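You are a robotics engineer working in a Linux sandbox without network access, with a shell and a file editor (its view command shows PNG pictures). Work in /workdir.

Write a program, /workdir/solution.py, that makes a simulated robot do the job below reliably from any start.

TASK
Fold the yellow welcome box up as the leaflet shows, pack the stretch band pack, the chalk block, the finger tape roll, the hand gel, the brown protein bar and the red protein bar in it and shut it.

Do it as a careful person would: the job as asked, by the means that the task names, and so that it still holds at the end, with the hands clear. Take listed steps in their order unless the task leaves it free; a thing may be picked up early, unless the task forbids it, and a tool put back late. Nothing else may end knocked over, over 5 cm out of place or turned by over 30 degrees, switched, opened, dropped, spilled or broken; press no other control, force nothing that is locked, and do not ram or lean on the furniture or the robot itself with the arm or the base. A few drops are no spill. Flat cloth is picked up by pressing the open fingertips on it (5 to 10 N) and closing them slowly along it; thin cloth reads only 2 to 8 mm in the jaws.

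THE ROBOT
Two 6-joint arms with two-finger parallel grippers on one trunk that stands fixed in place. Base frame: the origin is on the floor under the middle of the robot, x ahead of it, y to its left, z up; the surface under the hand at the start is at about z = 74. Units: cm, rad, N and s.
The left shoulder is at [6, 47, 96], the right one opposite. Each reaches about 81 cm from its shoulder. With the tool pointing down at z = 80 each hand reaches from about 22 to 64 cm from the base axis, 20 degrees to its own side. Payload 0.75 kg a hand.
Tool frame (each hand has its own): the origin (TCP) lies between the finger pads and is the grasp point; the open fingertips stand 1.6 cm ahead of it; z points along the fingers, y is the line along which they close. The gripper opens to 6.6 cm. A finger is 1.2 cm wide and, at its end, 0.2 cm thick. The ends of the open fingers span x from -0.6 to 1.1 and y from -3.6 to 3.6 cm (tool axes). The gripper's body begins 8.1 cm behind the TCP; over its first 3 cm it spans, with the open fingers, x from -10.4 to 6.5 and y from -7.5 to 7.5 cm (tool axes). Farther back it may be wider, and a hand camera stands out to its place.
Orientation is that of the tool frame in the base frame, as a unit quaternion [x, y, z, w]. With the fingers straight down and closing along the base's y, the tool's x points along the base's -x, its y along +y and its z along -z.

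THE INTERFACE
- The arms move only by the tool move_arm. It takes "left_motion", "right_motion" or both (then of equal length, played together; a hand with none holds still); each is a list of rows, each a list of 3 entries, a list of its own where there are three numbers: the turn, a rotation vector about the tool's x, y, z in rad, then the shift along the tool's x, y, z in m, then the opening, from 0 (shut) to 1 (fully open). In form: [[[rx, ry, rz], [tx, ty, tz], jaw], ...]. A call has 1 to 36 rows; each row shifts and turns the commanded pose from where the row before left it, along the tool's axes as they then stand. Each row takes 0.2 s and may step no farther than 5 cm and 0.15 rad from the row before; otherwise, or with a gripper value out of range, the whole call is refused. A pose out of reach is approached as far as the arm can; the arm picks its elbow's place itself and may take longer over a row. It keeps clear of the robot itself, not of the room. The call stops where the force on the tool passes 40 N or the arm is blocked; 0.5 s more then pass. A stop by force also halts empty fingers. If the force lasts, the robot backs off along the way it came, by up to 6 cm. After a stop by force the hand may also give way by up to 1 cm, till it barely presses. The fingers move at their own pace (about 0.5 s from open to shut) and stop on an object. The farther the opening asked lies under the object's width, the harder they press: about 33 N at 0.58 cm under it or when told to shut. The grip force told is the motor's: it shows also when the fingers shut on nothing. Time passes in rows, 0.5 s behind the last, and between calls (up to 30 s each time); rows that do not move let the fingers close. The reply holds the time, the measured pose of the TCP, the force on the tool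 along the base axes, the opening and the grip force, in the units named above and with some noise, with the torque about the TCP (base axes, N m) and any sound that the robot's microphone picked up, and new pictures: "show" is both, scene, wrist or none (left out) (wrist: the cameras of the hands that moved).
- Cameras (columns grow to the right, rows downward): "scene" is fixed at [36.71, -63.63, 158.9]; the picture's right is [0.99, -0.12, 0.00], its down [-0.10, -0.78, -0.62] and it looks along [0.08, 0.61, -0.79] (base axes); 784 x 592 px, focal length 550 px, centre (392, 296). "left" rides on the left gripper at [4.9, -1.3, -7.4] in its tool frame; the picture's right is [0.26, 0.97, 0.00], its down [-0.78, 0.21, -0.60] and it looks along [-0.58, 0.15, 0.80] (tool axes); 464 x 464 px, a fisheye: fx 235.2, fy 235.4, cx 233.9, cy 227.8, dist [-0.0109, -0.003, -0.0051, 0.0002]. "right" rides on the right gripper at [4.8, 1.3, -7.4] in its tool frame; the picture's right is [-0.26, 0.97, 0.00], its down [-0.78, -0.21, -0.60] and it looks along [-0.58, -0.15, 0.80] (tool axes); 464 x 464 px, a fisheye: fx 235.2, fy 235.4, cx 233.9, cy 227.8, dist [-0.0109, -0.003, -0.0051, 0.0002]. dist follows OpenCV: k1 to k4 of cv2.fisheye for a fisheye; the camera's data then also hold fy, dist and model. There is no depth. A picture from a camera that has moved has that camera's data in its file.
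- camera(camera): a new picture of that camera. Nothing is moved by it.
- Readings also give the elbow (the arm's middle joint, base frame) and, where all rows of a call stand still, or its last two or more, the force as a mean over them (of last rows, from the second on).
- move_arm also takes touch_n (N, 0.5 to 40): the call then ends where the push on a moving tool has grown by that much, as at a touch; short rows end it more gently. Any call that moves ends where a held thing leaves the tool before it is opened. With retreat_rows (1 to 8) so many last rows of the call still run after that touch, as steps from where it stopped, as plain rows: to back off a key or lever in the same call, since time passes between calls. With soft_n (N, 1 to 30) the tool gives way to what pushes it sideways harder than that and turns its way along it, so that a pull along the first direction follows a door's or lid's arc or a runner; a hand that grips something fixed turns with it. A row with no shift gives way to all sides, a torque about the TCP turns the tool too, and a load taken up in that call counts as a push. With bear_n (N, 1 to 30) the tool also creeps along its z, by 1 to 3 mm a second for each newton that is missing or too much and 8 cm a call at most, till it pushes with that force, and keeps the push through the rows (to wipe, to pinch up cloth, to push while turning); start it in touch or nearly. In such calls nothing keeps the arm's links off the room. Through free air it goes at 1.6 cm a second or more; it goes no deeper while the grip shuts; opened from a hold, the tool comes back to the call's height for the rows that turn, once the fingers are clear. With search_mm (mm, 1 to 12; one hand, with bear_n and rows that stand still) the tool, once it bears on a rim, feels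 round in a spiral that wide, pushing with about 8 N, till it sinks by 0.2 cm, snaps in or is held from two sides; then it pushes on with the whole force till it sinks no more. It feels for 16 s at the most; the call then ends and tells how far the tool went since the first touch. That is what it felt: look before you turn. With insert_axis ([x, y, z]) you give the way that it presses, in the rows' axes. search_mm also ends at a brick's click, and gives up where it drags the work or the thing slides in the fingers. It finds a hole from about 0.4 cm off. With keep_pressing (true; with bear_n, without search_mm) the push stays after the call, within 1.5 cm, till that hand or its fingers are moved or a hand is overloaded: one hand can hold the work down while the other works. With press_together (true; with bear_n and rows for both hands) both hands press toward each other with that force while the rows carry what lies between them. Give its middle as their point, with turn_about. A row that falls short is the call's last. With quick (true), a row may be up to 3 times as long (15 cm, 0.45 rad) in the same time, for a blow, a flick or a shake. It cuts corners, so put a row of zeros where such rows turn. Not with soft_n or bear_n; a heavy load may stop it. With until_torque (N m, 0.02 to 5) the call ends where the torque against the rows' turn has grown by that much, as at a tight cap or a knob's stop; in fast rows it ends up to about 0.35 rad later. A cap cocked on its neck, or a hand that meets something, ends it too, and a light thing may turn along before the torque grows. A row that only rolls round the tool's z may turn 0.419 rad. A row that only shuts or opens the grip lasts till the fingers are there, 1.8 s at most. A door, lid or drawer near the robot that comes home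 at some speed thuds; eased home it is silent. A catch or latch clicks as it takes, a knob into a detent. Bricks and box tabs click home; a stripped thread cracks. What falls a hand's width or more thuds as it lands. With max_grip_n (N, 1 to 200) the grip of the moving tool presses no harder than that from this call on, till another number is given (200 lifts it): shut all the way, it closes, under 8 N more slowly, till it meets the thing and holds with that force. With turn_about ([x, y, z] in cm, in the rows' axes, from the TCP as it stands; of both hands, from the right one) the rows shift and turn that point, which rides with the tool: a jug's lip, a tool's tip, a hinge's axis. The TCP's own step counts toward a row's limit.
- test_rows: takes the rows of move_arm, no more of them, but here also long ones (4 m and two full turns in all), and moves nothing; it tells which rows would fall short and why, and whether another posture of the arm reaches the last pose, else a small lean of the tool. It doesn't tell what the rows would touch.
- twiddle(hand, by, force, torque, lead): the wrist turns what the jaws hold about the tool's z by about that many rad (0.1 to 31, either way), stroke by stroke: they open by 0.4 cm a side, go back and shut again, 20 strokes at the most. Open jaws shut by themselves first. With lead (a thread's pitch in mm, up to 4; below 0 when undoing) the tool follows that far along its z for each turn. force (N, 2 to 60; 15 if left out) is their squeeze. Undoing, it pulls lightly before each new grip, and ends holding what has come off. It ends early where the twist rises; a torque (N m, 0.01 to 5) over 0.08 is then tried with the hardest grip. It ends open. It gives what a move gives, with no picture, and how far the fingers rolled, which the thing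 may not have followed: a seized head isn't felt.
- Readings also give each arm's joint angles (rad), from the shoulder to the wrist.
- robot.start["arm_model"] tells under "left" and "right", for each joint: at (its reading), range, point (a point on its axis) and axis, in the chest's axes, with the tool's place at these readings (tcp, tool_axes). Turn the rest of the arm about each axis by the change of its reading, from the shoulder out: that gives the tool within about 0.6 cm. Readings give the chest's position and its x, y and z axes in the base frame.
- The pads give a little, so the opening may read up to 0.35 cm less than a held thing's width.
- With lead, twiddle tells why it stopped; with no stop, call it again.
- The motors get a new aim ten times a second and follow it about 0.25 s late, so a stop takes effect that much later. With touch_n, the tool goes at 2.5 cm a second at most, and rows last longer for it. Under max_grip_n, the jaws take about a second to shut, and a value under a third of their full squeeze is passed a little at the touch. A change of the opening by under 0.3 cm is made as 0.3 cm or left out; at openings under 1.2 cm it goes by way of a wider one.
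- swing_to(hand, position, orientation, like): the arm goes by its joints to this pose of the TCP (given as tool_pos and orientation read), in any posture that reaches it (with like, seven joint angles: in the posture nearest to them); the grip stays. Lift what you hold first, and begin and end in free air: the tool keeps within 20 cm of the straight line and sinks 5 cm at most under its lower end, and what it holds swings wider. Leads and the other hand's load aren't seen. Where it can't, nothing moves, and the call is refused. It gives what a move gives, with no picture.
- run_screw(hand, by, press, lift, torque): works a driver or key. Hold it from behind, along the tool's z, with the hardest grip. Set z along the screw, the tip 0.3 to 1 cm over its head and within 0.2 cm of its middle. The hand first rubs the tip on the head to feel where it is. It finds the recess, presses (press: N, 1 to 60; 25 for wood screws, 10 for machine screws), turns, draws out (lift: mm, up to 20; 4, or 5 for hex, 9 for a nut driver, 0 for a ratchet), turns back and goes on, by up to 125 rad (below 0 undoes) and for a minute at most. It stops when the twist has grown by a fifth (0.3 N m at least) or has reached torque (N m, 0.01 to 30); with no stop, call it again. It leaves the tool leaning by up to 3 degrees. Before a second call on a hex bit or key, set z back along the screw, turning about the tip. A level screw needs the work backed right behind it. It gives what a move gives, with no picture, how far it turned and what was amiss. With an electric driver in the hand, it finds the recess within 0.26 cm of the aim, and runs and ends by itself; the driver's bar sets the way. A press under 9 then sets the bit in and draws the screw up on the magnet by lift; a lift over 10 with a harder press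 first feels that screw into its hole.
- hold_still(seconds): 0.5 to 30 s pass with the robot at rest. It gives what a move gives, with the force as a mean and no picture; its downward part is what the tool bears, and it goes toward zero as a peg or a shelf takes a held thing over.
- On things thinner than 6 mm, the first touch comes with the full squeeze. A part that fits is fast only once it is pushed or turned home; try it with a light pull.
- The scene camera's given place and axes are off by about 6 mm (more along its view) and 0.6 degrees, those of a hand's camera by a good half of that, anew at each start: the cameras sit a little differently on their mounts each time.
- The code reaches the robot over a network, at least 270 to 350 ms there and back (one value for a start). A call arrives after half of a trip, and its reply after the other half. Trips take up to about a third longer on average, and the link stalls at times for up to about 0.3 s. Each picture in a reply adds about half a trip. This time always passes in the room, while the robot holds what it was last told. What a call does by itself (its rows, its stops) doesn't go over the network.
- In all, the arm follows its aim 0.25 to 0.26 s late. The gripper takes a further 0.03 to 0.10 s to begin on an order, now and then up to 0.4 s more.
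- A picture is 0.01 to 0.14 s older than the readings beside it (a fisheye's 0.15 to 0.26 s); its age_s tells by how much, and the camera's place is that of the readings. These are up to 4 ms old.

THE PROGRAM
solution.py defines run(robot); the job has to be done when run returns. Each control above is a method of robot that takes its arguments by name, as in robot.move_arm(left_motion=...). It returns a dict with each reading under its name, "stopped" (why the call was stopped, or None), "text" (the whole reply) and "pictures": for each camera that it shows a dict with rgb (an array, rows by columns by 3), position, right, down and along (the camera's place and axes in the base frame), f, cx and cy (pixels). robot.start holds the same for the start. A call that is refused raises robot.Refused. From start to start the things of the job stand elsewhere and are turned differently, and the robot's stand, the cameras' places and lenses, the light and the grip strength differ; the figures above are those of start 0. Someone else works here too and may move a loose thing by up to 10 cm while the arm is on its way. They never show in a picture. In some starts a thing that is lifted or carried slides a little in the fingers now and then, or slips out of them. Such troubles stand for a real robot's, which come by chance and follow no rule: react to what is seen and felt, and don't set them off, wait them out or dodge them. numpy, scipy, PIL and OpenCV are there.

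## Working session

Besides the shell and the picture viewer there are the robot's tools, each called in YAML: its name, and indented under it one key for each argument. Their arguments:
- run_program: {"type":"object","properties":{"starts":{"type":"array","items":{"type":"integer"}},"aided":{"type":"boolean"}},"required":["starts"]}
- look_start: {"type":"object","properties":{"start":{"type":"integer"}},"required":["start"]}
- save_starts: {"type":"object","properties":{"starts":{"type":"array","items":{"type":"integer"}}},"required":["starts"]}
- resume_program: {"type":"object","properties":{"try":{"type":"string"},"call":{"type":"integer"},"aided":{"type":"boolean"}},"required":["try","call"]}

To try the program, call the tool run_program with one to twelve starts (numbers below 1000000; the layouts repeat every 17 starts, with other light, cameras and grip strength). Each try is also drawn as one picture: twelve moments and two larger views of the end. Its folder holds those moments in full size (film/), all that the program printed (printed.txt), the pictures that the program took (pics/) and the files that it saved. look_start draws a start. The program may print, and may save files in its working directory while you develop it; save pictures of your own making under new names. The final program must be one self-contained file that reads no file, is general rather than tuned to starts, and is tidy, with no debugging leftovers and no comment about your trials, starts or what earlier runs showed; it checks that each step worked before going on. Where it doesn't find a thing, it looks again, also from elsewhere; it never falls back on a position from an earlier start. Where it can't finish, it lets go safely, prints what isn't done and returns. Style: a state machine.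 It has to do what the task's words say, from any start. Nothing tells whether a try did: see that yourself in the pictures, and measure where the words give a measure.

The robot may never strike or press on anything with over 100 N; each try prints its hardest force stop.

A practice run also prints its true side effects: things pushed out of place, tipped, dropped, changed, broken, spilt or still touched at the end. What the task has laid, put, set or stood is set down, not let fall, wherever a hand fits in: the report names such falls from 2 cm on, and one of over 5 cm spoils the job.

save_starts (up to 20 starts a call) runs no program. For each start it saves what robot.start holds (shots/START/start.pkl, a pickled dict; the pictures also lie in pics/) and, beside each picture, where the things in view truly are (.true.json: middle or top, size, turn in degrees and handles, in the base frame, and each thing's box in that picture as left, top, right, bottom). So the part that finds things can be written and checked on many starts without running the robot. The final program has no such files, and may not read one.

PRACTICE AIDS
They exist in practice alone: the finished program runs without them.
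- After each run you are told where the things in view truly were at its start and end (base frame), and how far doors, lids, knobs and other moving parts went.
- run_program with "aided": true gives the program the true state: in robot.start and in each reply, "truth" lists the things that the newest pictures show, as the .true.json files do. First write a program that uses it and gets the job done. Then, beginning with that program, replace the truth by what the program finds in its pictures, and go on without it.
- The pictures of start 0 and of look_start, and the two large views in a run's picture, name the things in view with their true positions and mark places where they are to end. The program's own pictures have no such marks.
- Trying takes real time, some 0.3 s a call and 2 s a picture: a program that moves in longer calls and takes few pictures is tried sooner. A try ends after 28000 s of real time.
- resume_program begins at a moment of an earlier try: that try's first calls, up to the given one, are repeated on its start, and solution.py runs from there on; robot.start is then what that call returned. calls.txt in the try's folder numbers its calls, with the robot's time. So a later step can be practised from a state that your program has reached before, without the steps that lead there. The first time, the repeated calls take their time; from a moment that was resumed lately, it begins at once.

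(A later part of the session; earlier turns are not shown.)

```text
start 184: the program ran to its end; ended at 407 s after 164 calls; force stops 0; side effects: none; picture: runs/123_start184/film.png
truly, at the start (base frame, cm): yellow welcome box middle [44.4, -2.9, 74.1], turned -168.0 degrees; stretch band pack middle [45.8, 32.7, 75.0], turned -11.0 degrees; yellow welcome box inside top [44.4, -3.0, 74.3], turned -168.0 degrees; chalk block middle [45.2, 23.0, 75.1], turned -72.0 degrees; finger tape roll middle [58.2, 30.2, 75.2], turned -73.0 degrees; hand gel middle [61.4, 20.6, 75.0], turned -16.0 degrees; brown protein bar middle [33.4, 24.6, 74.9], turned 20.0 degrees; red protein bar middle [33.3, 34.0, 74.9], turned 11.0 degrees; yellow welcome box right side middle [31.2, -5.7, 74.1], turned to 0.0 degrees (shut 90.0, open 0.0); yellow welcome box right front ear middle [28.9, 5.4, 74.1], turned to -0.0 degrees (shut 90.0, open 0.0); yellow welcome box right back ear middle [33.6, -16.7, 74.1], turned to 0.0 degrees (shut 90.0, open 0.0); small yellow plate middle [56.5, 40.5, 78.6], turned 0.0 degrees; medium green plate middle [56.5, 44.9, 79.6], turned 0.0 degrees; yellow welcome box front wall middle [42.0, 8.3, 74.1], turned to -0.0 degrees (shut 90.0, open 0.0); yellow welcome box wall top middle [41.3, 11.3, 74.1], turned to -0.0 degrees (shut 90.0, open 0.0); star collar middle [45.5, 46.0, 74.9], turned -56.0 degrees
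truly, at the end (base frame, cm): yellow welcome box middle [40.4, -4.8, 74.1], turned -167.0 degrees; stretch band pack middle [45.8, 32.7, 75.0], turned -11.0 degrees; yellow welcome box inside top [40.4, -5.0, 74.3], turned -167.0 degrees; chalk block middle [45.2, 23.0, 75.1], turned -72.0 degrees; finger tape roll middle [58.2, 30.2, 75.2], turned -73.0 degrees; hand gel middle [61.4, 20.6, 75.0], turned -16.0 degrees; brown protein bar middle [33.4, 24.6, 74.9], turned 20.0 degrees; red protein bar middle [33.3, 34.0, 74.9], turned 11.0 degrees; yellow welcome box right lid wing middle [33.3, -29.6, 74.2], turned to 0.4 degrees (shut 90.0, open 0.0); yellow welcome box right back ear middle [31.3, -18.2, 76.9], turned to -21.7 degrees (shut 90.0, open 0.0); yellow welcome box lid middle [45.3, -26.6, 74.1], turned to -0.0 degrees (shut 90.0, open 0.0); yellow welcome box lid flap middle [47.6, -36.8, 74.2], turned to 0.4 degrees (shut 90.0, open 0.0); star collar middle [45.5, 46.0, 74.9], turned -56.0 degrees; dumbbell bar middle [36.5, 52.0, 76.1], turned 89.0 degrees; yellow welcome box back wall middle [42.9, -16.0, 74.1], turned to -0.0 degrees (shut 90.0, open 0.0); yellow welcome box inner wall middle [36.6, 12.3, 74.2], turned to -0.0 degrees (shut 90.0, open 0.0)
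truly, parts that move: yellow welcome box right side turns from 90 (shut) to 0 (open) degrees: 0 at the start, 0 to 150.7 on the way, 88.2 at the end; yellow welcome box right front ear turns from 90 (shut) to 0 (open) degrees: -0 at the start, -44 to 0.1 on the way, -21.7 at the end; yellow welcome box right back ear turns from 90 (shut) to 0 (open) degrees: 0 at the start, -43.9 to 0.1 on the way, -21.7 at the end; yellow welcome box front wall turns from 90 (shut) to 0 (open) degrees: -0 at the start, -0.1 to 0.1 on the way, 0 at the end; yellow welcome box wall top turns from 90 (shut) to 0 (open) degrees: -0 at the start, -0 to 0.7 on the way, 0.6 at the end; yellow welcome box right lid wing turns from 90 (shut) to 0 (open) degrees: 0 at the start, 0 to 0.4 on the way, 0.4 at the end; yellow welcome box lid turns from 90 (shut) to 0 (open) degrees: 0 at the start, 0 to 0.1 on the way, -0 at the end; yellow welcome box lid flap turns from 90 (shut) to 0 (open) degrees: 0 at the start, 0 to 0.5 on the way, 0.4 at the end
#107 turn_ears: the jaws miss the far back ear
#120 turn_ears: the jaws miss the far back ear
#133 turn_ears: the jaws miss the far back ear
#146 turn_ears: the jaws miss the far back ear
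#159 turn_ears: the jaws miss the far back ear
#162 Not done: the box is not folded up; the stretch band pack is not packed; the chalk block is not packed; the finger tape roll is not packed; the hand gel is not packed; the brown protein bar is not packed; the red protein bar is not packed; the lid is not shut

start 185: the program ran to its end; ended at 1107 s after 467 calls; force stops 0; side effects: none; picture: runs/123_start185/film.png
truly, at the start (base frame, cm): yellow welcome box middle [43.1, -2.2, 74.1], turned 180.0 degrees; stretch band pack middle [49.1, 32.2, 75.0], turned -7.0 degrees; yellow welcome box inside top [43.1, -2.4, 74.3], turned 180.0 degrees; chalk block middle [47.5, 23.5, 75.1], turned -77.0 degrees; finger tape roll middle [59.0, 34.5, 75.2], turned -85.0 degrees; hand gel middle [59.7, 23.9, 75.0], turned 19.0 degrees; brown protein bar middle [33.2, 21.9, 74.9], turned 8.0 degrees; red protein bar middle [33.4, 32.0, 74.9], turned 13.0 degrees; yellow welcome box right side middle [29.7, -2.2, 74.1], turned to 0.0 degrees (shut 90.0, open 0.0); yellow welcome box right front ear middle [29.8, 9.0, 74.1], turned to -0.0 degrees (shut 90.0, open 0.0); yellow welcome box right back ear middle [29.7, -13.5, 74.1], turned to 0.0 degrees (shut 90.0, open 0.0); yellow welcome box front wall middle [43.2, 9.2, 74.1], turned to -0.0 degrees (shut 90.0, open 0.0); yellow welcome box wall top middle [43.2, 12.3, 74.1], turned to -0.0 degrees (shut 90.0, open 0.0); yellow welcome box inner wall middle [43.2, 15.3, 74.1], turned to -0.0 degrees (shut 90.0, open 0.0); yellow welcome box back wall middle [43.1, -13.7, 74.1], turned to -0.0 degrees (shut 90.0, open 0.0); star collar middle [45.5, 46.0, 74.9], turned -56.0 degrees
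truly, at the end (base frame, cm): yellow welcome box inside top [41.3, 3.7, 74.3], turned -179.0 degrees; yellow welcome box wall top middle [41.2, 12.2, 79.7], turned to 85.9 degrees (shut 90.0, open 0.0); star collar middle [45.5, 46.0, 74.9], turned -56.0 degrees; dumbbell bar middle [36.5, 52.0, 76.1], turned 89.0 degrees; yellow welcome box front wall middle [41.2, 12.5, 76.9], turned to 89.6 degrees (shut 90.0, open 0.0); yellow welcome box inner wall middle [41.2, 11.9, 77.0], turned to 94.5 degrees (shut 90.0, open 0.0); yellow welcome box lid flap middle [41.2, 11.4, 77.1], turned to 85.6 degrees (shut 90.0, open 0.0); small yellow plate middle [56.5, 40.5, 78.6], turned 0.0 degrees; medium green plate middle [56.5, 44.9, 79.6], turned 0.0 degrees; large red plate middle [56.5, 49.3, 80.3], turned 0.0 degrees; yellow welcome box back wall middle [41.4, -4.9, 76.9], turned to 87.8 degrees (shut 90.0, open 0.0); yellow welcome box right side middle [30.7, 3.7, 76.9], turned to 89.9 degrees (shut 90.0, open 0.0); yellow welcome box right lid wing middle [31.3, 3.3, 77.4], turned to 95.7 degrees (shut 90.0, open 0.0); yellow welcome box lid middle [41.3, 3.1, 79.5], turned to 92.9 degrees (shut 90.0, open 0.0); star collar middle [45.5, 57.0, 74.9], turned -90.0 degrees; large red plate middle [56.5, 53.7, 80.3], turned 0.0 degrees
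truly, parts that move: yellow welcome box right side turns from 90 (shut) to 0 (open) degrees: 0 at the start, 0 to 156.8 on the way, 89.9 at the end; yellow welcome box right front ear turns from 90 (shut) to 0 (open) degrees: -0 at the start, -64.9 to 149.8 on the way, 89.6 at the end; yellow welcome box right back ear turns from 90 (shut) to 0 (open) degrees: 0 at the start, -64.8 to 150.3 on the way, 89.5 at the end; yellow welcome box front wall turns from 90 (shut) to 0 (open) degrees: -0 at the start, -0.1 to 90.4 on the way, 89.6 at the end; yellow welcome box wall top turns from 90 (shut) to 0 (open) degrees: -0 at the start, -0 to 98 on the way, 85.9 at the end; yellow welcome box inner wall turns from 90 (shut) to 0 (open) degrees: -0 at the start, -0 to 109.9 on the way, 94.5 at the end; yellow welcome box back wall turns from 90 (shut) to 0 (open) degrees: -0 at the start, -0.3 to 90.4 on the way, 87.8 at the end; yellow welcome box right lid wing turns from 90 (shut) to 0 (open) degrees: 0 at the start, 0 to 161.7 on the way, 95.7 at the end
#189 STOP stopped in row 4 (left hand): the held thing left the tool; the commanded pose is now the measured one
#467 The box is folded, packed and shut.

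start 186: the program ran to its end; ended at 609 s after 237 calls; force stops 0; side effects: none; picture: runs/123_start186/film.png
truly, at the start (base frame, cm): yellow welcome box middle [44.6, -0.1, 74.1], turned -163.0 degrees; stretch band pack middle [49.7, 33.5, 75.0], turned 4.0 degrees; yellow welcome box inside top [44.6, -0.3, 74.3], turned -163.0 degrees; chalk block middle [45.5, 26.5, 75.1], turned -96.0 degrees; finger tape roll middle [59.8, 29.1, 75.2], turned -82.0 degrees; hand gel middle [54.5, 22.5, 75.0], turned 5.0 degrees; brown protein bar middle [33.7, 23.1, 74.9], turned 20.0 degrees; red protein bar middle [35.0, 31.8, 74.9], turned -14.0 degrees; small yellow plate middle [56.5, 40.5, 78.6], turned 0.0 degrees; star collar middle [45.5, 46.0, 74.9], turned -56.0 degrees; medium green plate middle [56.5, 44.9, 79.6], turned 0.0 degrees; yellow welcome box right side middle [31.7, -4.0, 74.1], turned to 0.0 degrees (shut 90.0, open 0.0); dumbbell bar middle [36.5, 52.0, 76.1], turned 89.0 degrees; large red plate middle [56.5, 49.3, 80.3], turned 0.0 degrees; yellow welcome box inner wall middle [39.5, 16.7, 74.1], turned to -0.0 degrees (shut 90.0, open 0.0); yellow welcome box right front ear middle [28.5, 6.8, 74.1], turned to -0.0 degrees (shut 90.0, open 0.0)
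truly, at the end (base frame, cm): yellow welcome box middle [40.6, -5.1, 74.1], turned -172.0 degrees; stretch band pack middle [49.7, 33.5, 75.0], turned 4.0 degrees; yellow welcome box inside top [40.6, -5.3, 74.3], turned -172.0 degrees; chalk block middle [45.5, 26.5, 75.1], turned -96.0 degrees; finger tape roll middle [59.8, 29.1, 75.2], turned -82.0 degrees; hand gel middle [54.5, 22.5, 75.0], turned 5.0 degrees; brown protein bar middle [33.7, 23.1, 74.9], turned 20.0 degrees; red protein bar middle [35.0, 31.8, 74.9], turned -14.0 degrees; yellow welcome box right lid wing middle [31.7, -29.3, 74.2], turned to 0.4 degrees (shut 90.0, open 0.0); yellow welcome box lid middle [43.8, -27.2, 74.2], turned to -0.0 degrees (shut 90.0, open 0.0); yellow welcome box lid flap middle [45.3, -37.5, 74.2], turned to 0.5 degrees (shut 90.0, open 0.0); yellow welcome box right back ear middle [34.2, -14.5, 76.9], turned to 89.0 degrees (shut 90.0, open 0.0); yellow welcome box back wall middle [42.2, -16.4, 74.2], turned to 0.0 degrees (shut 90.0, open 0.0); yellow welcome box inner wall middle [38.0, 12.2, 74.2], turned to -0.0 degrees (shut 90.0, open 0.0); medium green plate middle [56.5, 44.9, 79.6], turned 0.0 degrees; yellow welcome box wall top middle [38.5, 9.2, 74.2], turned to 0.6 degrees (shut 90.0, open 0.0)
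truly, parts that move: yellow welcome box right side turns from 90 (shut) to 0 (open) degrees: 0 at the start, 0 to 150.6 on the way, 89.9 at the end; yellow welcome box inner wall turns from 90 (shut) to 0 (open) degrees: -0 at the start, -0 to -0 on the way, -0 at the end; yellow welcome box right front ear turns from 90 (shut) to 0 (open) degrees: -0 at the start, -43.5 to 0.1 on the way, -10 at the end; yellow welcome box right lid wing turns from 90 (shut) to 0 (open) degrees: 0 at the start, 0 to 0.4 on the way, 0.4 at the end; yellow welcome box right back ear turns from 90 (shut) to 0 (open) degrees: 0 at the start, -43.5 to 149.5 on the way, 89 at the end; yellow welcome box lid turns from 90 (shut) to 0 (open) degrees: 0 at the start, -0.1 to 0.1 on the way, -0 at the end; yellow welcome box lid flap turns from 90 (shut) to 0 (open) degrees: 0 at the start, 0 to 0.6 on the way, 0.5 at the end; yellow welcome box front wall turns from 90 (shut) to 0 (open) degrees: -0 at the start, -0.1 to 0.2 on the way, -0 at the end
#119 turn_ears: the jaws miss the near back ear
#145 turn_ears: the jaws miss the far front ear
#171 turn_ears: the jaws miss the near front ear
#193 turn_ears: the jaws miss the near front ear
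#206 turn_ears: the jaws miss the near front ear
#219 turn_ears: the jaws miss the near front ear
#232 turn_ears: the jaws miss the near front ear
#235 Not done: the box is not folded up; the stretch band pack is not packed; the chalk block is not packed; the finger tape roll is not packed; the hand gel is not packed; the brown protein bar is not packed; the red protein bar is not packed; the lid is not shut

start 187: the program ran to its end; ended at 1134 s after 467 calls; force stops 0; side effects: none; picture: runs/123_start187/film.png
truly, at the start (base frame, cm): yellow welcome box middle [43.5, -4.7, 74.1], turned 175.0 degrees; stretch band pack middle [49.8, 33.3, 75.0], turned 0.0 degrees; yellow welcome box inside top [43.4, -4.9, 74.3], turned 175.0 degrees; chalk block middle [46.4, 23.7, 75.1], turned -64.0 degrees; finger tape roll middle [63.5, 34.5, 75.2], turned -74.0 degrees; hand gel middle [57.1, 26.1, 75.0], turned -20.0 degrees; brown protein bar middle [32.9, 22.7, 74.9], turned -3.0 degrees; red protein bar middle [36.6, 33.2, 74.9], turned -24.0 degrees; medium green plate middle [56.5, 44.9, 79.6], turned 0.0 degrees; large red plate middle [56.5, 49.3, 80.3], turned 0.0 degrees; small yellow plate middle [56.5, 40.5, 78.6], turned 0.0 degrees; star collar middle [45.5, 46.0, 74.9], turned -56.0 degrees; yellow welcome box right side middle [30.1, -3.5, 74.1], turned to 0.0 degrees (shut 90.0, open 0.0); large red plate middle [56.5, 53.7, 80.3], turned 0.0 degrees; dumbbell bar middle [36.5, 52.0, 76.1], turned 89.0 degrees; yellow welcome box right back ear middle [29.1, -14.7, 74.1], turned to 0.0 degrees (shut 90.0, open 0.0)
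truly, at the end (base frame, cm): yellow welcome box inside top [40.7, 4.5, 74.3], turned -179.0 degrees; yellow welcome box wall top middle [40.6, 13.0, 79.7], turned to 84.8 degrees (shut 90.0, open 0.0); yellow welcome box front wall middle [40.6, 13.4, 76.9], turned to 89.5 degrees (shut 90.0, open 0.0); star collar middle [45.5, 46.0, 74.9], turned -56.0 degrees; dumbbell bar middle [36.5, 52.0, 76.1], turned 89.0 degrees; yellow welcome box inner wall middle [40.6, 12.7, 77.0], turned to 94.4 degrees (shut 90.0, open 0.0); yellow welcome box lid flap middle [40.6, 12.2, 77.2], turned to 87.0 degrees (shut 90.0, open 0.0); small yellow plate middle [56.5, 40.5, 78.6], turned 0.0 degrees; medium green plate middle [56.5, 44.9, 79.6], turned 0.0 degrees; yellow welcome box right side middle [30.1, 4.6, 76.9], turned to 89.8 degrees (shut 90.0, open 0.0); yellow welcome box right lid wing middle [30.5, 4.2, 77.4], turned to 90.7 degrees (shut 90.0, open 0.0); large red plate middle [56.5, 49.3, 80.3], turned 0.0 degrees; yellow welcome box lid middle [40.7, 4.0, 79.6], turned to 92.8 degrees (shut 90.0, open 0.0); yellow welcome box back wall middle [40.8, -4.1, 76.9], turned to 87.7 degrees (shut 90.0, open 0.0); star collar middle [45.5, 57.0, 74.9], turned -90.0 degrees; large red plate middle [56.5, 53.7, 80.3], turned 0.0 degrees
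truly, parts that move: yellow welcome box right side turns from 90 (shut) to 0 (open) degrees: 0 at the start, 0 to 151.9 on the way, 89.8 at the end; yellow welcome box right back ear turns from 90 (shut) to 0 (open) degrees: 0 at the start, -48.3 to 147 on the way, 89.5 at the end; yellow welcome box right lid wing turns from 90 (shut) to 0 (open) degrees: 0 at the start, 0 to 154.3 on the way, 90.7 at the end; yellow welcome box lid flap turns from 90 (shut) to 0 (open) degrees: 0 at the start, 0 to 119.7 on the way, 87 at the end; yellow welcome box lid turns from 90 (shut) to 0 (open) degrees: 0 at the start, -1.1 to 92.8 on the way, 92.8 at the end; yellow welcome box back wall turns from 90 (shut) to 0 (open) degrees: -0 at the start, -0.1 to 90.4 on the way, 87.7 at the end; yellow welcome box left lid wing turns from 90 (shut) to 0 (open) degrees: 0 at the start, 0 to 159.1 on the way, 93.6 at the end; yellow welcome box front wall turns from 90 (shut) to 0 (open) degrees: -0 at the start, -0.1 to 90.5 on the way, 89.5 at the end
#88 turn_ears: the jaws miss the far back ear
#150 turn_ears: the jaws miss the near front ear
#467 The box is folded, packed and shut.
```

```bash
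cd /workdir && grep -h grip_card runs/123_start184/dbg.txt runs/123_start186/dbg.txt | cut -c1-100 | head -12; echo; grep -B8 -A3 '#159 STOP' runs/123_start57/dbg.txt | cut -c1-200; echo; awk '/MARK pack #/{p=1} p' runs/123_start74/dbg.txt | cut -c1-200 | head -40; awk '/MARK pack #/{p=1} p' runs/123_start23/dbg.txt | cut -c1-200 | head -12; grep -n "back=\|raise_back r" runs/123_start57/dbg.txt | cut -c1-170 | head; grep -B6 -A12 '#189 STOP' runs/123_start185/dbg.txt | cut -c1-170
```

```text
#107 grip_card r d [-0.14 -0.07 -0.24] F [ 8.  5. -3.] op 1.03 
#120 grip_card r d [-0.11 -0.14 -0.11] F [11.  8. -3.] op 0.97 
#133 grip_card r d [-0.04 -0.27 -0.24] F [12.  7. -3.] op 0.93 
#146 grip_card r d [-0.12 -0.16 -0.23] F [10.  7. -3.] op 1.03 
#159 grip_card r d [-0.1  -0.23 -0.2 ] F [11.  8. -3.] op 0.94 
#106 grip_card r d [-0.17 -0.13 -0.16] F [ 9.  6. -3.] op 0.22 
#119 grip_card r d [ 0.04 -0.11  0.14] F [-4. -3.  1.] op 0.99 
#132 grip_card r d [ 0.12 -0.05  0.1 ] F [-3. -3.  1.] op 0.29 
#145 grip_card l d [-0.31  0.07 -0.16] F [ 7. -5. -3.] op 1.01 
#158 grip_card l d [-0.46  0.03 -0.27] F [ 7. -6. -3.] op 0.24 
#171 grip_card l d [-0.08  0.3  -0.19] F [-2.  4.  1.] op 1.03 
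#193 grip_card l d [-0.03  0.05 -0.04] F [-3.  5.  1.] op 1.06 

#152 put_down l d [-0.18 -0.02 -0.22] F [10. -5. -2.] op 6.61 
#154   I stretc ([69.5, 35.6, 74.0], 45, 0.2) T ([69.5, 35.5, 75.0], 46.0, 0)
== MARK clear_bench7 #154 t=345
== MARK fetch_blank #154 t=345
#154   choose drag [40, -30] [1.66] 0.1s
#155   choose drag [10, -30] [2.76] 0.0s
#157   V [ 27.84 -27.69] -50.7 q 0.99 {} T 27.8 -27.5 -50/0 
#158 drag r d [0.06 0.05 0.2 ] F [-3. -3.  2.] op 0.00 
!! #159 STOP stopped in row 4 (right hand): the force on the tool passed its limit at 40 N (the readings are from after the stop); the commande
#159 drag r d [0. 0. 0.] F [ 2.  2. -1.] op 0.00 
!! #159 fetch_blank: an arm was stopped
#165   V [ 30.35 -24.82] -50.1 q 0.99 {} T 30.3 -24.6 -49/0 

== MARK pack #560 t=1335
#568   I stretc ([69.6, 35.7, 74.0], 44, 0.2) T ([69.7, 35.7, 75.0], 45.0, 0)
#568   choose choose_grasp [0, 0, 25, 0, 1.5, np.float64(-3.198)] [-0.26] 1.2s
#570   I stretc ([69.9, 35.3, 74.0], 44, 0.3) T ([69.7, 35.7, 75.0], 45.0, 0)
#574   I stretc ([69.8, 35.2, 74.0], 44, 0.5) T ([69.7, 35.7, 75.0], 45.0, 0)
#575 pick_up l d [-0.03 -0.25  0.04] F [-14.   4.   2.] op 6.11 
#576 pick_up l d [ 0.09 -0.24  0.15] F [-11.   4.   3.] op 6.11 
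#577 pick_up l d [ 0.3  -0.26  0.1 ] F [ 1. -1.  2.] op 4.56 
!! #578 STOP stopped in row 5 (left hand): the held thing left the tool; the commanded pose is now the measured one
!! #578 pack: an arm was stopped
#579 let_go l d [ 0.09 -0.02 -0.  ] F [ 1. -1.  0.] op 0.00 
#580 put_down l d [ 0.09  0.   -0.01] F [ 2. -1.  0.] op 0.59 
#581 put_down l d [ 0.09  0.05 -0.12] F [ 5. -2. -0.] op 6.57 
#586   V [37.95 -2.57] -5.3 q 0.89 {} T 37.7 -2.6 -5/0 back=38 fbe=89 ffe=90 fs=90 front=90 inner=95 rim=85 tuck=66
== MARK pack2 #586 t=1386
#592   S stretc None T ([68.1, 33.4, 75.9], 42.0, 13)
#600   S stretc None T ([68.1, 33.4, 75.9], 42.0, 13)
#612   S stretc None T ([68.1, 33.4, 75.9], 42.0, 13)
#618   S stretc None T ([68.1, 33.4, 75.9], 42.0, 13)
#634   S stretc None T ([68.1, 33.4, 75.9], 42.0, 13)
!! #634 pack: the stretch band pack is not to be seen
#638   V [37.95 -2.59] -5.4 q 0.9 {} T 37.7 -2.6 -5/0 back=38 fbe=89 ffe=90 fs=90 front=90 inner=95 nbe=89 rim=85
== MARK pack3 #638 t=1488
#644   S stretc None T ([68.1, 33.4, 75.9], 42.0, 13)
#652   S stretc None T ([68.1, 33.4, 75.9], 42.0, 13)
#664   S stretc None T ([68.1, 33.4, 75.9], 42.0, 13)
#670   S stretc None T ([68.1, 33.4, 75.9], 42.0, 13)
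#686   S stretc None T ([68.1, 33.4, 75.9], 42.0, 13)
!! #686 pack: the stretch band pack is not to be seen
#690   V [37.97 -2.56] -5.4 q 0.92 {} T 37.7 -2.6 -5/0 back=38 fbe=89 ffe=90 fs=90 front=90 inner=95 nbe=89 rim=85
== MARK pack4 #690 t=1592
#696   S stretc None T ([68.1, 33.4, 75.9], 42.0, 13)
#704   S stretc None T ([68.1, 33.4, 75.9], 42.0, 13)
#716   S stretc None T ([68.1, 33.4, 75.9], 42.0, 13)
#722   S stretc None T ([68.1, 33.4, 75.9], 42.0, 13)
#738   S stretc None T ([68.1, 33.4, 75.9], 42.0, 13)
!! #738 pack: the stretch band pack is not to be seen
#742   V [37.96 -2.58] -5.4 q 0.9 {} T 37.7 -2.6 -5/0 back=38 fbe=89 ffe=90 fs=90 front=90 inner=95 nbe=89 rim=85
== MARK pack5 #742 t=1696
#748   S stretc None T ([68.1, 33.4, 75.9], 42.0, 13)
== MARK pack #586 t=1450
#594   I stretc ([69.5, 35.4, 74.0], 44, 0.3) T ([69.6, 35.6, 75.0], 45.0, 0)
!! #594 pack: a place is out of reach
#598   V [37.69 -2.39] -5.5 q 0.93 {} T 37.7 -2.2 -5/0 back=39 fbe=90 ffe=90 fs=90 front=90 inner=95 rim=84 tuck=66
== MARK pack2 #598 t=1480
#606   I stretc ([69.6, 35.4, 74.0], 44, 0.3) T ([69.6, 35.6, 75.0], 45.0, 0)
!! #606 pack: a place is out of reach
#610   V [37.71 -2.39] -5.5 q 0.93 {} T 37.7 -2.2 -5/0 back=39 fbe=90 ffe=90 fs=90 front=90 inner=95 rim=84 tuck=66
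== MARK pack3 #610 t=1509
#618   I stretc ([69.6, 35.4, 74.0], 45, 0.3) T ([69.6, 35.6, 75.0], 45.0, 0)
!! #618 pack: a place is out of reach
#622   V [37.7  -2.36] -5.5 q 0.92 {} T 37.7 -2.2 -5/0 back=39 fbe=90 ffe=90 fs=90 front=90 inner=95 rim=84 tuck=66
363:#523 raise_back r d [-0.1  -0.1  -0.18] F [-3. -1.  2.] op 4.99 
365:#525 raise_back r d [-0.19 -0.33 -0.12] F [-6. -8.  1.] op 0.20 
366:#526 raise_back r d [-0.09 -0.25 -0.17] F [ 4.  3. -2.] op 5.02 
367:#529 raise_back r d [-0.12 -0.25 -0.09] F [-3. -6.  1.] op 0.00 
368:#531 raise_back r d [-0.03 -0.25 -0.18] F [ 5.  1. -3.] op 0.00 
369:#535   V [38.04 -3.21] -5.0 q 0.93 0.96 {'back': 38} T 37.7 -2.9 -4/0 back=38 fbe=88 fs=90 front=90 inner=94 nbe=89 rim=85 tuck=64
373:#547   V [38.02 -3.12] -4.9 q 0.89 {} T 37.7 -2.9 -4/0 back=38 fbe=88 ffe=90 fs=90 front=90 inner=94 rim=85 tuck=64
377:#559   V [38.04 -3.11] -4.9 q 0.93 {} T 37.7 -2.9 -4/0 back=38 fbe=88 ffe=90 fs=90 front=90 inner=94 rim=85 tuck=64
381:#571   V [38.04 -3.11] -5.0 q 0.88 {} T 37.7 -2.9 -4/0 back=38 fbe=88 ffe=90 fs=90 front=90 inner=94 rim=85 tuck=64
385:#583   V [38.03 -3.13] -4.9 q 0.93 {} T 37.7 -2.9 -4/0 back=38 fbe=88 ffe=90 fs=90 front=90 inner=94 rim=85 tuck=64
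#178   choose set_to_work [0, 0, 25, 10, 0, 15] [2.69 1.84] 1.6s
#182 set_to_work r d [-0.03  0.29  0.02] F [ 4.  3. 24.] op 0.00 
#183 set_to_work r d [-0.04  0.29  0.02] F [ 6.  6. 28.] op 0.00 
#184   V [40.04 -4.92] 12.1 q 0.87 {} T 40.6 -4.8 12/0 fbe=90 fs=88 inner=15 nbe=90 nfe=89 ns=90 rim=2
#185 roll_front l d [0.   0.1  0.09] F [-4.  4.  2.] op 0.00 
#187 roll_front l d [ 0.21  0.13 -0.11] F [-3.  6. 12.] op 2.26 
!! #189 STOP stopped in row 4 (left hand): the held thing left the tool; the commanded pose is now the measured one
#189 roll_front l d [0. 0. 0.] F [ 0. -1.  2.] op 2.81 
#190 clamp_front l d [-0.12  0.07 -0.32] F [ 4. -7.  5.] op 2.85 
#191 clamp_front l d [0.23 0.03 0.32] F [ 0.  0. -1.] op 1.72 
#192 clamp_front l d [-0.24  0.36 -0.85] F [-4.  5.  2.] op 2.03 
#193 clamp_front l d [ 0.2  -0.16  0.16] F [-1.  0. -3.] op 0.82 
#194 clamp_front l d [-0.09  0.05 -0.21] F [ 5. -7. 11.] op 0.86 
#195 clamp_front l d [-0.1   0.06 -0.21] F [ 2. -4.  5.] op 0.86 
#196 clamp_front l d [-0.15  0.16 -0.21] F [ 2. -3.  4.] op 0.90 
#197 clamp_front l d [ 0.01 -0.03 -0.02] F [-1.  1. -3.] op 6.59 
#202   V [40.5  -4.49] 12.1 q 0.8 0.84 0.92 0.92 0.87 0.91 0.77 0.78 {'front': 88, 'inner': 62} T 40.7 -4.4 12/0 fbe=89 ffe=90 fs=90 front=90 inner=102 nfe=90 ns=90 rim=7
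== MARK lock_front #202 t=537
#204   V [40.51 -4.33] 11.8 q 0.89 {} T 40.7 -4.4 12/0 fbe=89 ffe=90 fs=90 front=90 inner=102 nfe=90 ns=90 rim=77
```

```bash
cd /workdir && cat dev/things.py
```

```text
Thing = namedtuple('Thing', 'name size squeeze symmetry slot looks')
Lying = namedtuple('Lying', 'p heading misfit', defaults=(0.0,))
LAYER = 2.3
THINGS = [
    Thing('stretch band pack', (8.2, 4.6, 2.1), 9, 180, (-0.3, -2.6, 0.0, -90),
          lambda red, blue, light: (red < -0.3) & (blue < -0.03) & (blue > 0.75 * red)),
    Thing('chalk block', (5.2, 5.2, 2.3), 9, 90, (-6.0, -1.0, 0.0, 0),
          lambda red, blue, light: (np.abs(red + 0.1) < 0.12) & (np.abs(blue - 0.22) < 0.125) & (light > -0.75)),
    Thing('finger tape roll', (4.9, 4.9, 2.4), 7, 15, (6.1, -1.0, 0.0, 0),
          lambda red, blue, light: (red < -0.15) & (blue > 0.3 - 0.2 * red)),
    Thing('hand gel', (5.7, 3.3, 2.0), 7, 180, (-0.3, -2.2, LAYER, -90),
          lambda red, blue, light: (red < -0.28) & (blue > 0.0) & (blue < 0.15 - 0.2 * red)),
    Thing('brown protein bar', (9.8, 3.1, 1.8), 4, 180, (-5.9, -1.2, LAYER, -90),
          lambda red, blue, light: (red > 0.11) & (red < 0.55) & (np.abs(blue + 0.08) < 0.25) & (light < -0.45)),
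    Thing('red protein bar', (9.8, 3.1, 1.8), 4, 180, (5.7, -1.2, LAYER, -90),
          lambda red, blue, light: (red > 0.4) & (blue > 0.1))]


def patches(view, thing, floor, tolerance):
    """Patches of the thing's colour as places where it may lie, the one that best fits its size first.

    Print and glare may split the patch of a long thing, so neighbouring patches are also tried together."""
    mask = (thing.looks(*np.moveaxis(view.tint, -1, 0)) & (view.light > 18)).astype(np.uint8)
    mask = cv2.morphologyEx(mask, cv2.MORPH_OPEN, np.ones((3, 3), np.uint8))
    mask = cv2.morphologyEx(mask, cv2.MORPH_CLOSE, np.ones((5, 5), np.uint8))
    blobs = [blob for blob in cv2.findContours(mask, cv2.RETR_EXTERNAL, cv2.CHAIN_APPROX_NONE)[0] if cv2.contourArea(blob) > 60]
    halves = [pair for pair in combinations(blobs, 2) if thing.symmetry == 180
              and sum(map(cv2.contourArea, pair)) > 0.4 * cv2.contourArea(cv2.convexHull(np.vstack(pair)))]
    found = []
    for outline in blobs + [np.vstack(pair) for pair in halves]:
        rays = view.rays(outline[:, 0].astype(float))
        if rays[:, 2].max() > -0.35:
            continue
        shadows = [cv2.convexHull((view.eye + rays * (z - view.eye[2]) / rays[:, 2:])[:, :2].astype(np.float32))
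                   for z in (floor, floor + thing.size[2])]
        area, footprint = cv2.intersectConvexConvex(*shadows)
        if area < 3:
            continue
        centre, sides, heading = cv2.minAreaRect(footprint)
        full = np.prod(sides) * (np.pi / 4 if thing.symmetry < 90 else 1)
        misfit = abs(max(sides) - thing.size[0]) / 2 + abs(min(sides) - thing.size[1]) + 3 * abs(area / full - 1)
        found.append(Lying(np.array([*centre, floor]), heading + 90 * (sides[1] > sides[0]), misfit))
    return sorted((lying for lying in found if lying.misfit < tolerance), key=lambda lying: lying.misfit)


def cover(mask, view, thing, lying, rim):
    reach = np.array(thing.size) * [0.5, 0.5, 1] + [rim, 0.5, 0]
    corners = (np.array(list(product((-1, 1), (-1, 1), (0, 1)))) * reach) @ spin(UP, lying.heading).T + lying.p
    cv2.fillConvexPoly(mask, cv2.convexHull(view.project(corners).astype(np.int32)), 1)


class Room:
    """What some views show to be free around a thing that is to be picked up."""

    def __init__(self, views, box, thing, lying):
        self.views, self.floor, self.bare, self.low = views, lying.p[2], [], []
        for view in views:
            card = (view.card > 0.5) & (cv2.dilate(silhouette(view, box, PANELS), np.ones((15, 15), np.uint8)) > 0)
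            mask = ((np.abs(view.tint[..., :2]).max(-1) < 0.13) & (view.tint[..., 2] > -0.8) | card).astype(np.uint8)
            cover(mask, view, thing, lying, 0.5)
            self.bare.append(self.distances(mask, 5))
            for other in THINGS:
                for seen in patches(view, other, TABLE, 1.5):
                    cover(mask, view, other, seen, 1.7)
            self.low.append(self.distances(mask, 9))

    @staticmethod
    def distances(mask, speck):
        mask = cv2.morphologyEx(mask, cv2.MORPH_CLOSE, np.ones((speck, speck), np.uint8))
        return cv2.distanceTransform(mask, cv2.DIST_L2, 3) - cv2.distanceTransform(1 - mask, cv2.DIST_L2, 3)

    def clearance(self, maps, points):
        return np.max([np.where(view.shows(view.project(points)), view.sample(distance, view.project(points)[None])[0], -30)
                       * np.linalg.norm(points - view.eye, axis=1) / view.focal[0] for view, distance in zip(self.views, maps)], 0)

    def under(self, body):
        return np.c_[body[:, :2], np.full(len(body), self.floor)]

    def for_fingers(self, body):
        """How much bare table or card there is around the place under each of some balls."""
        return self.clearance(self.bare, self.under(body)) - body[:, 3]

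    def for_hand(self, body):
        """How far some balls are from anything that may be taller than the things to pack."""
        return np.maximum(self.clearance(self.low, self.under(body)), self.clearance(self.low, body[:, :3])) - body[:, 3]


def slot_in(box, thing):
    u, v, z, heading = thing.slot
    return Lying(box(u, v, CARD + z), box.yaw + heading)


def grasp_pose(lying, turn, lean, jaw, shift=0.0):
    """The jaws across a thing, their tips just over what it lies on, leant and shifted along it."""
    ahead = spin(UP, lying.heading + turn) @ U
    R = tool_axes(leaning(ahead, lean), x=-ahead)
    return Pose(R, lying.p + ahead * shift + UP * 0.65 - R @ (FINGER_TIP.mean(0) * [1, 0, 1]), jaw)
```

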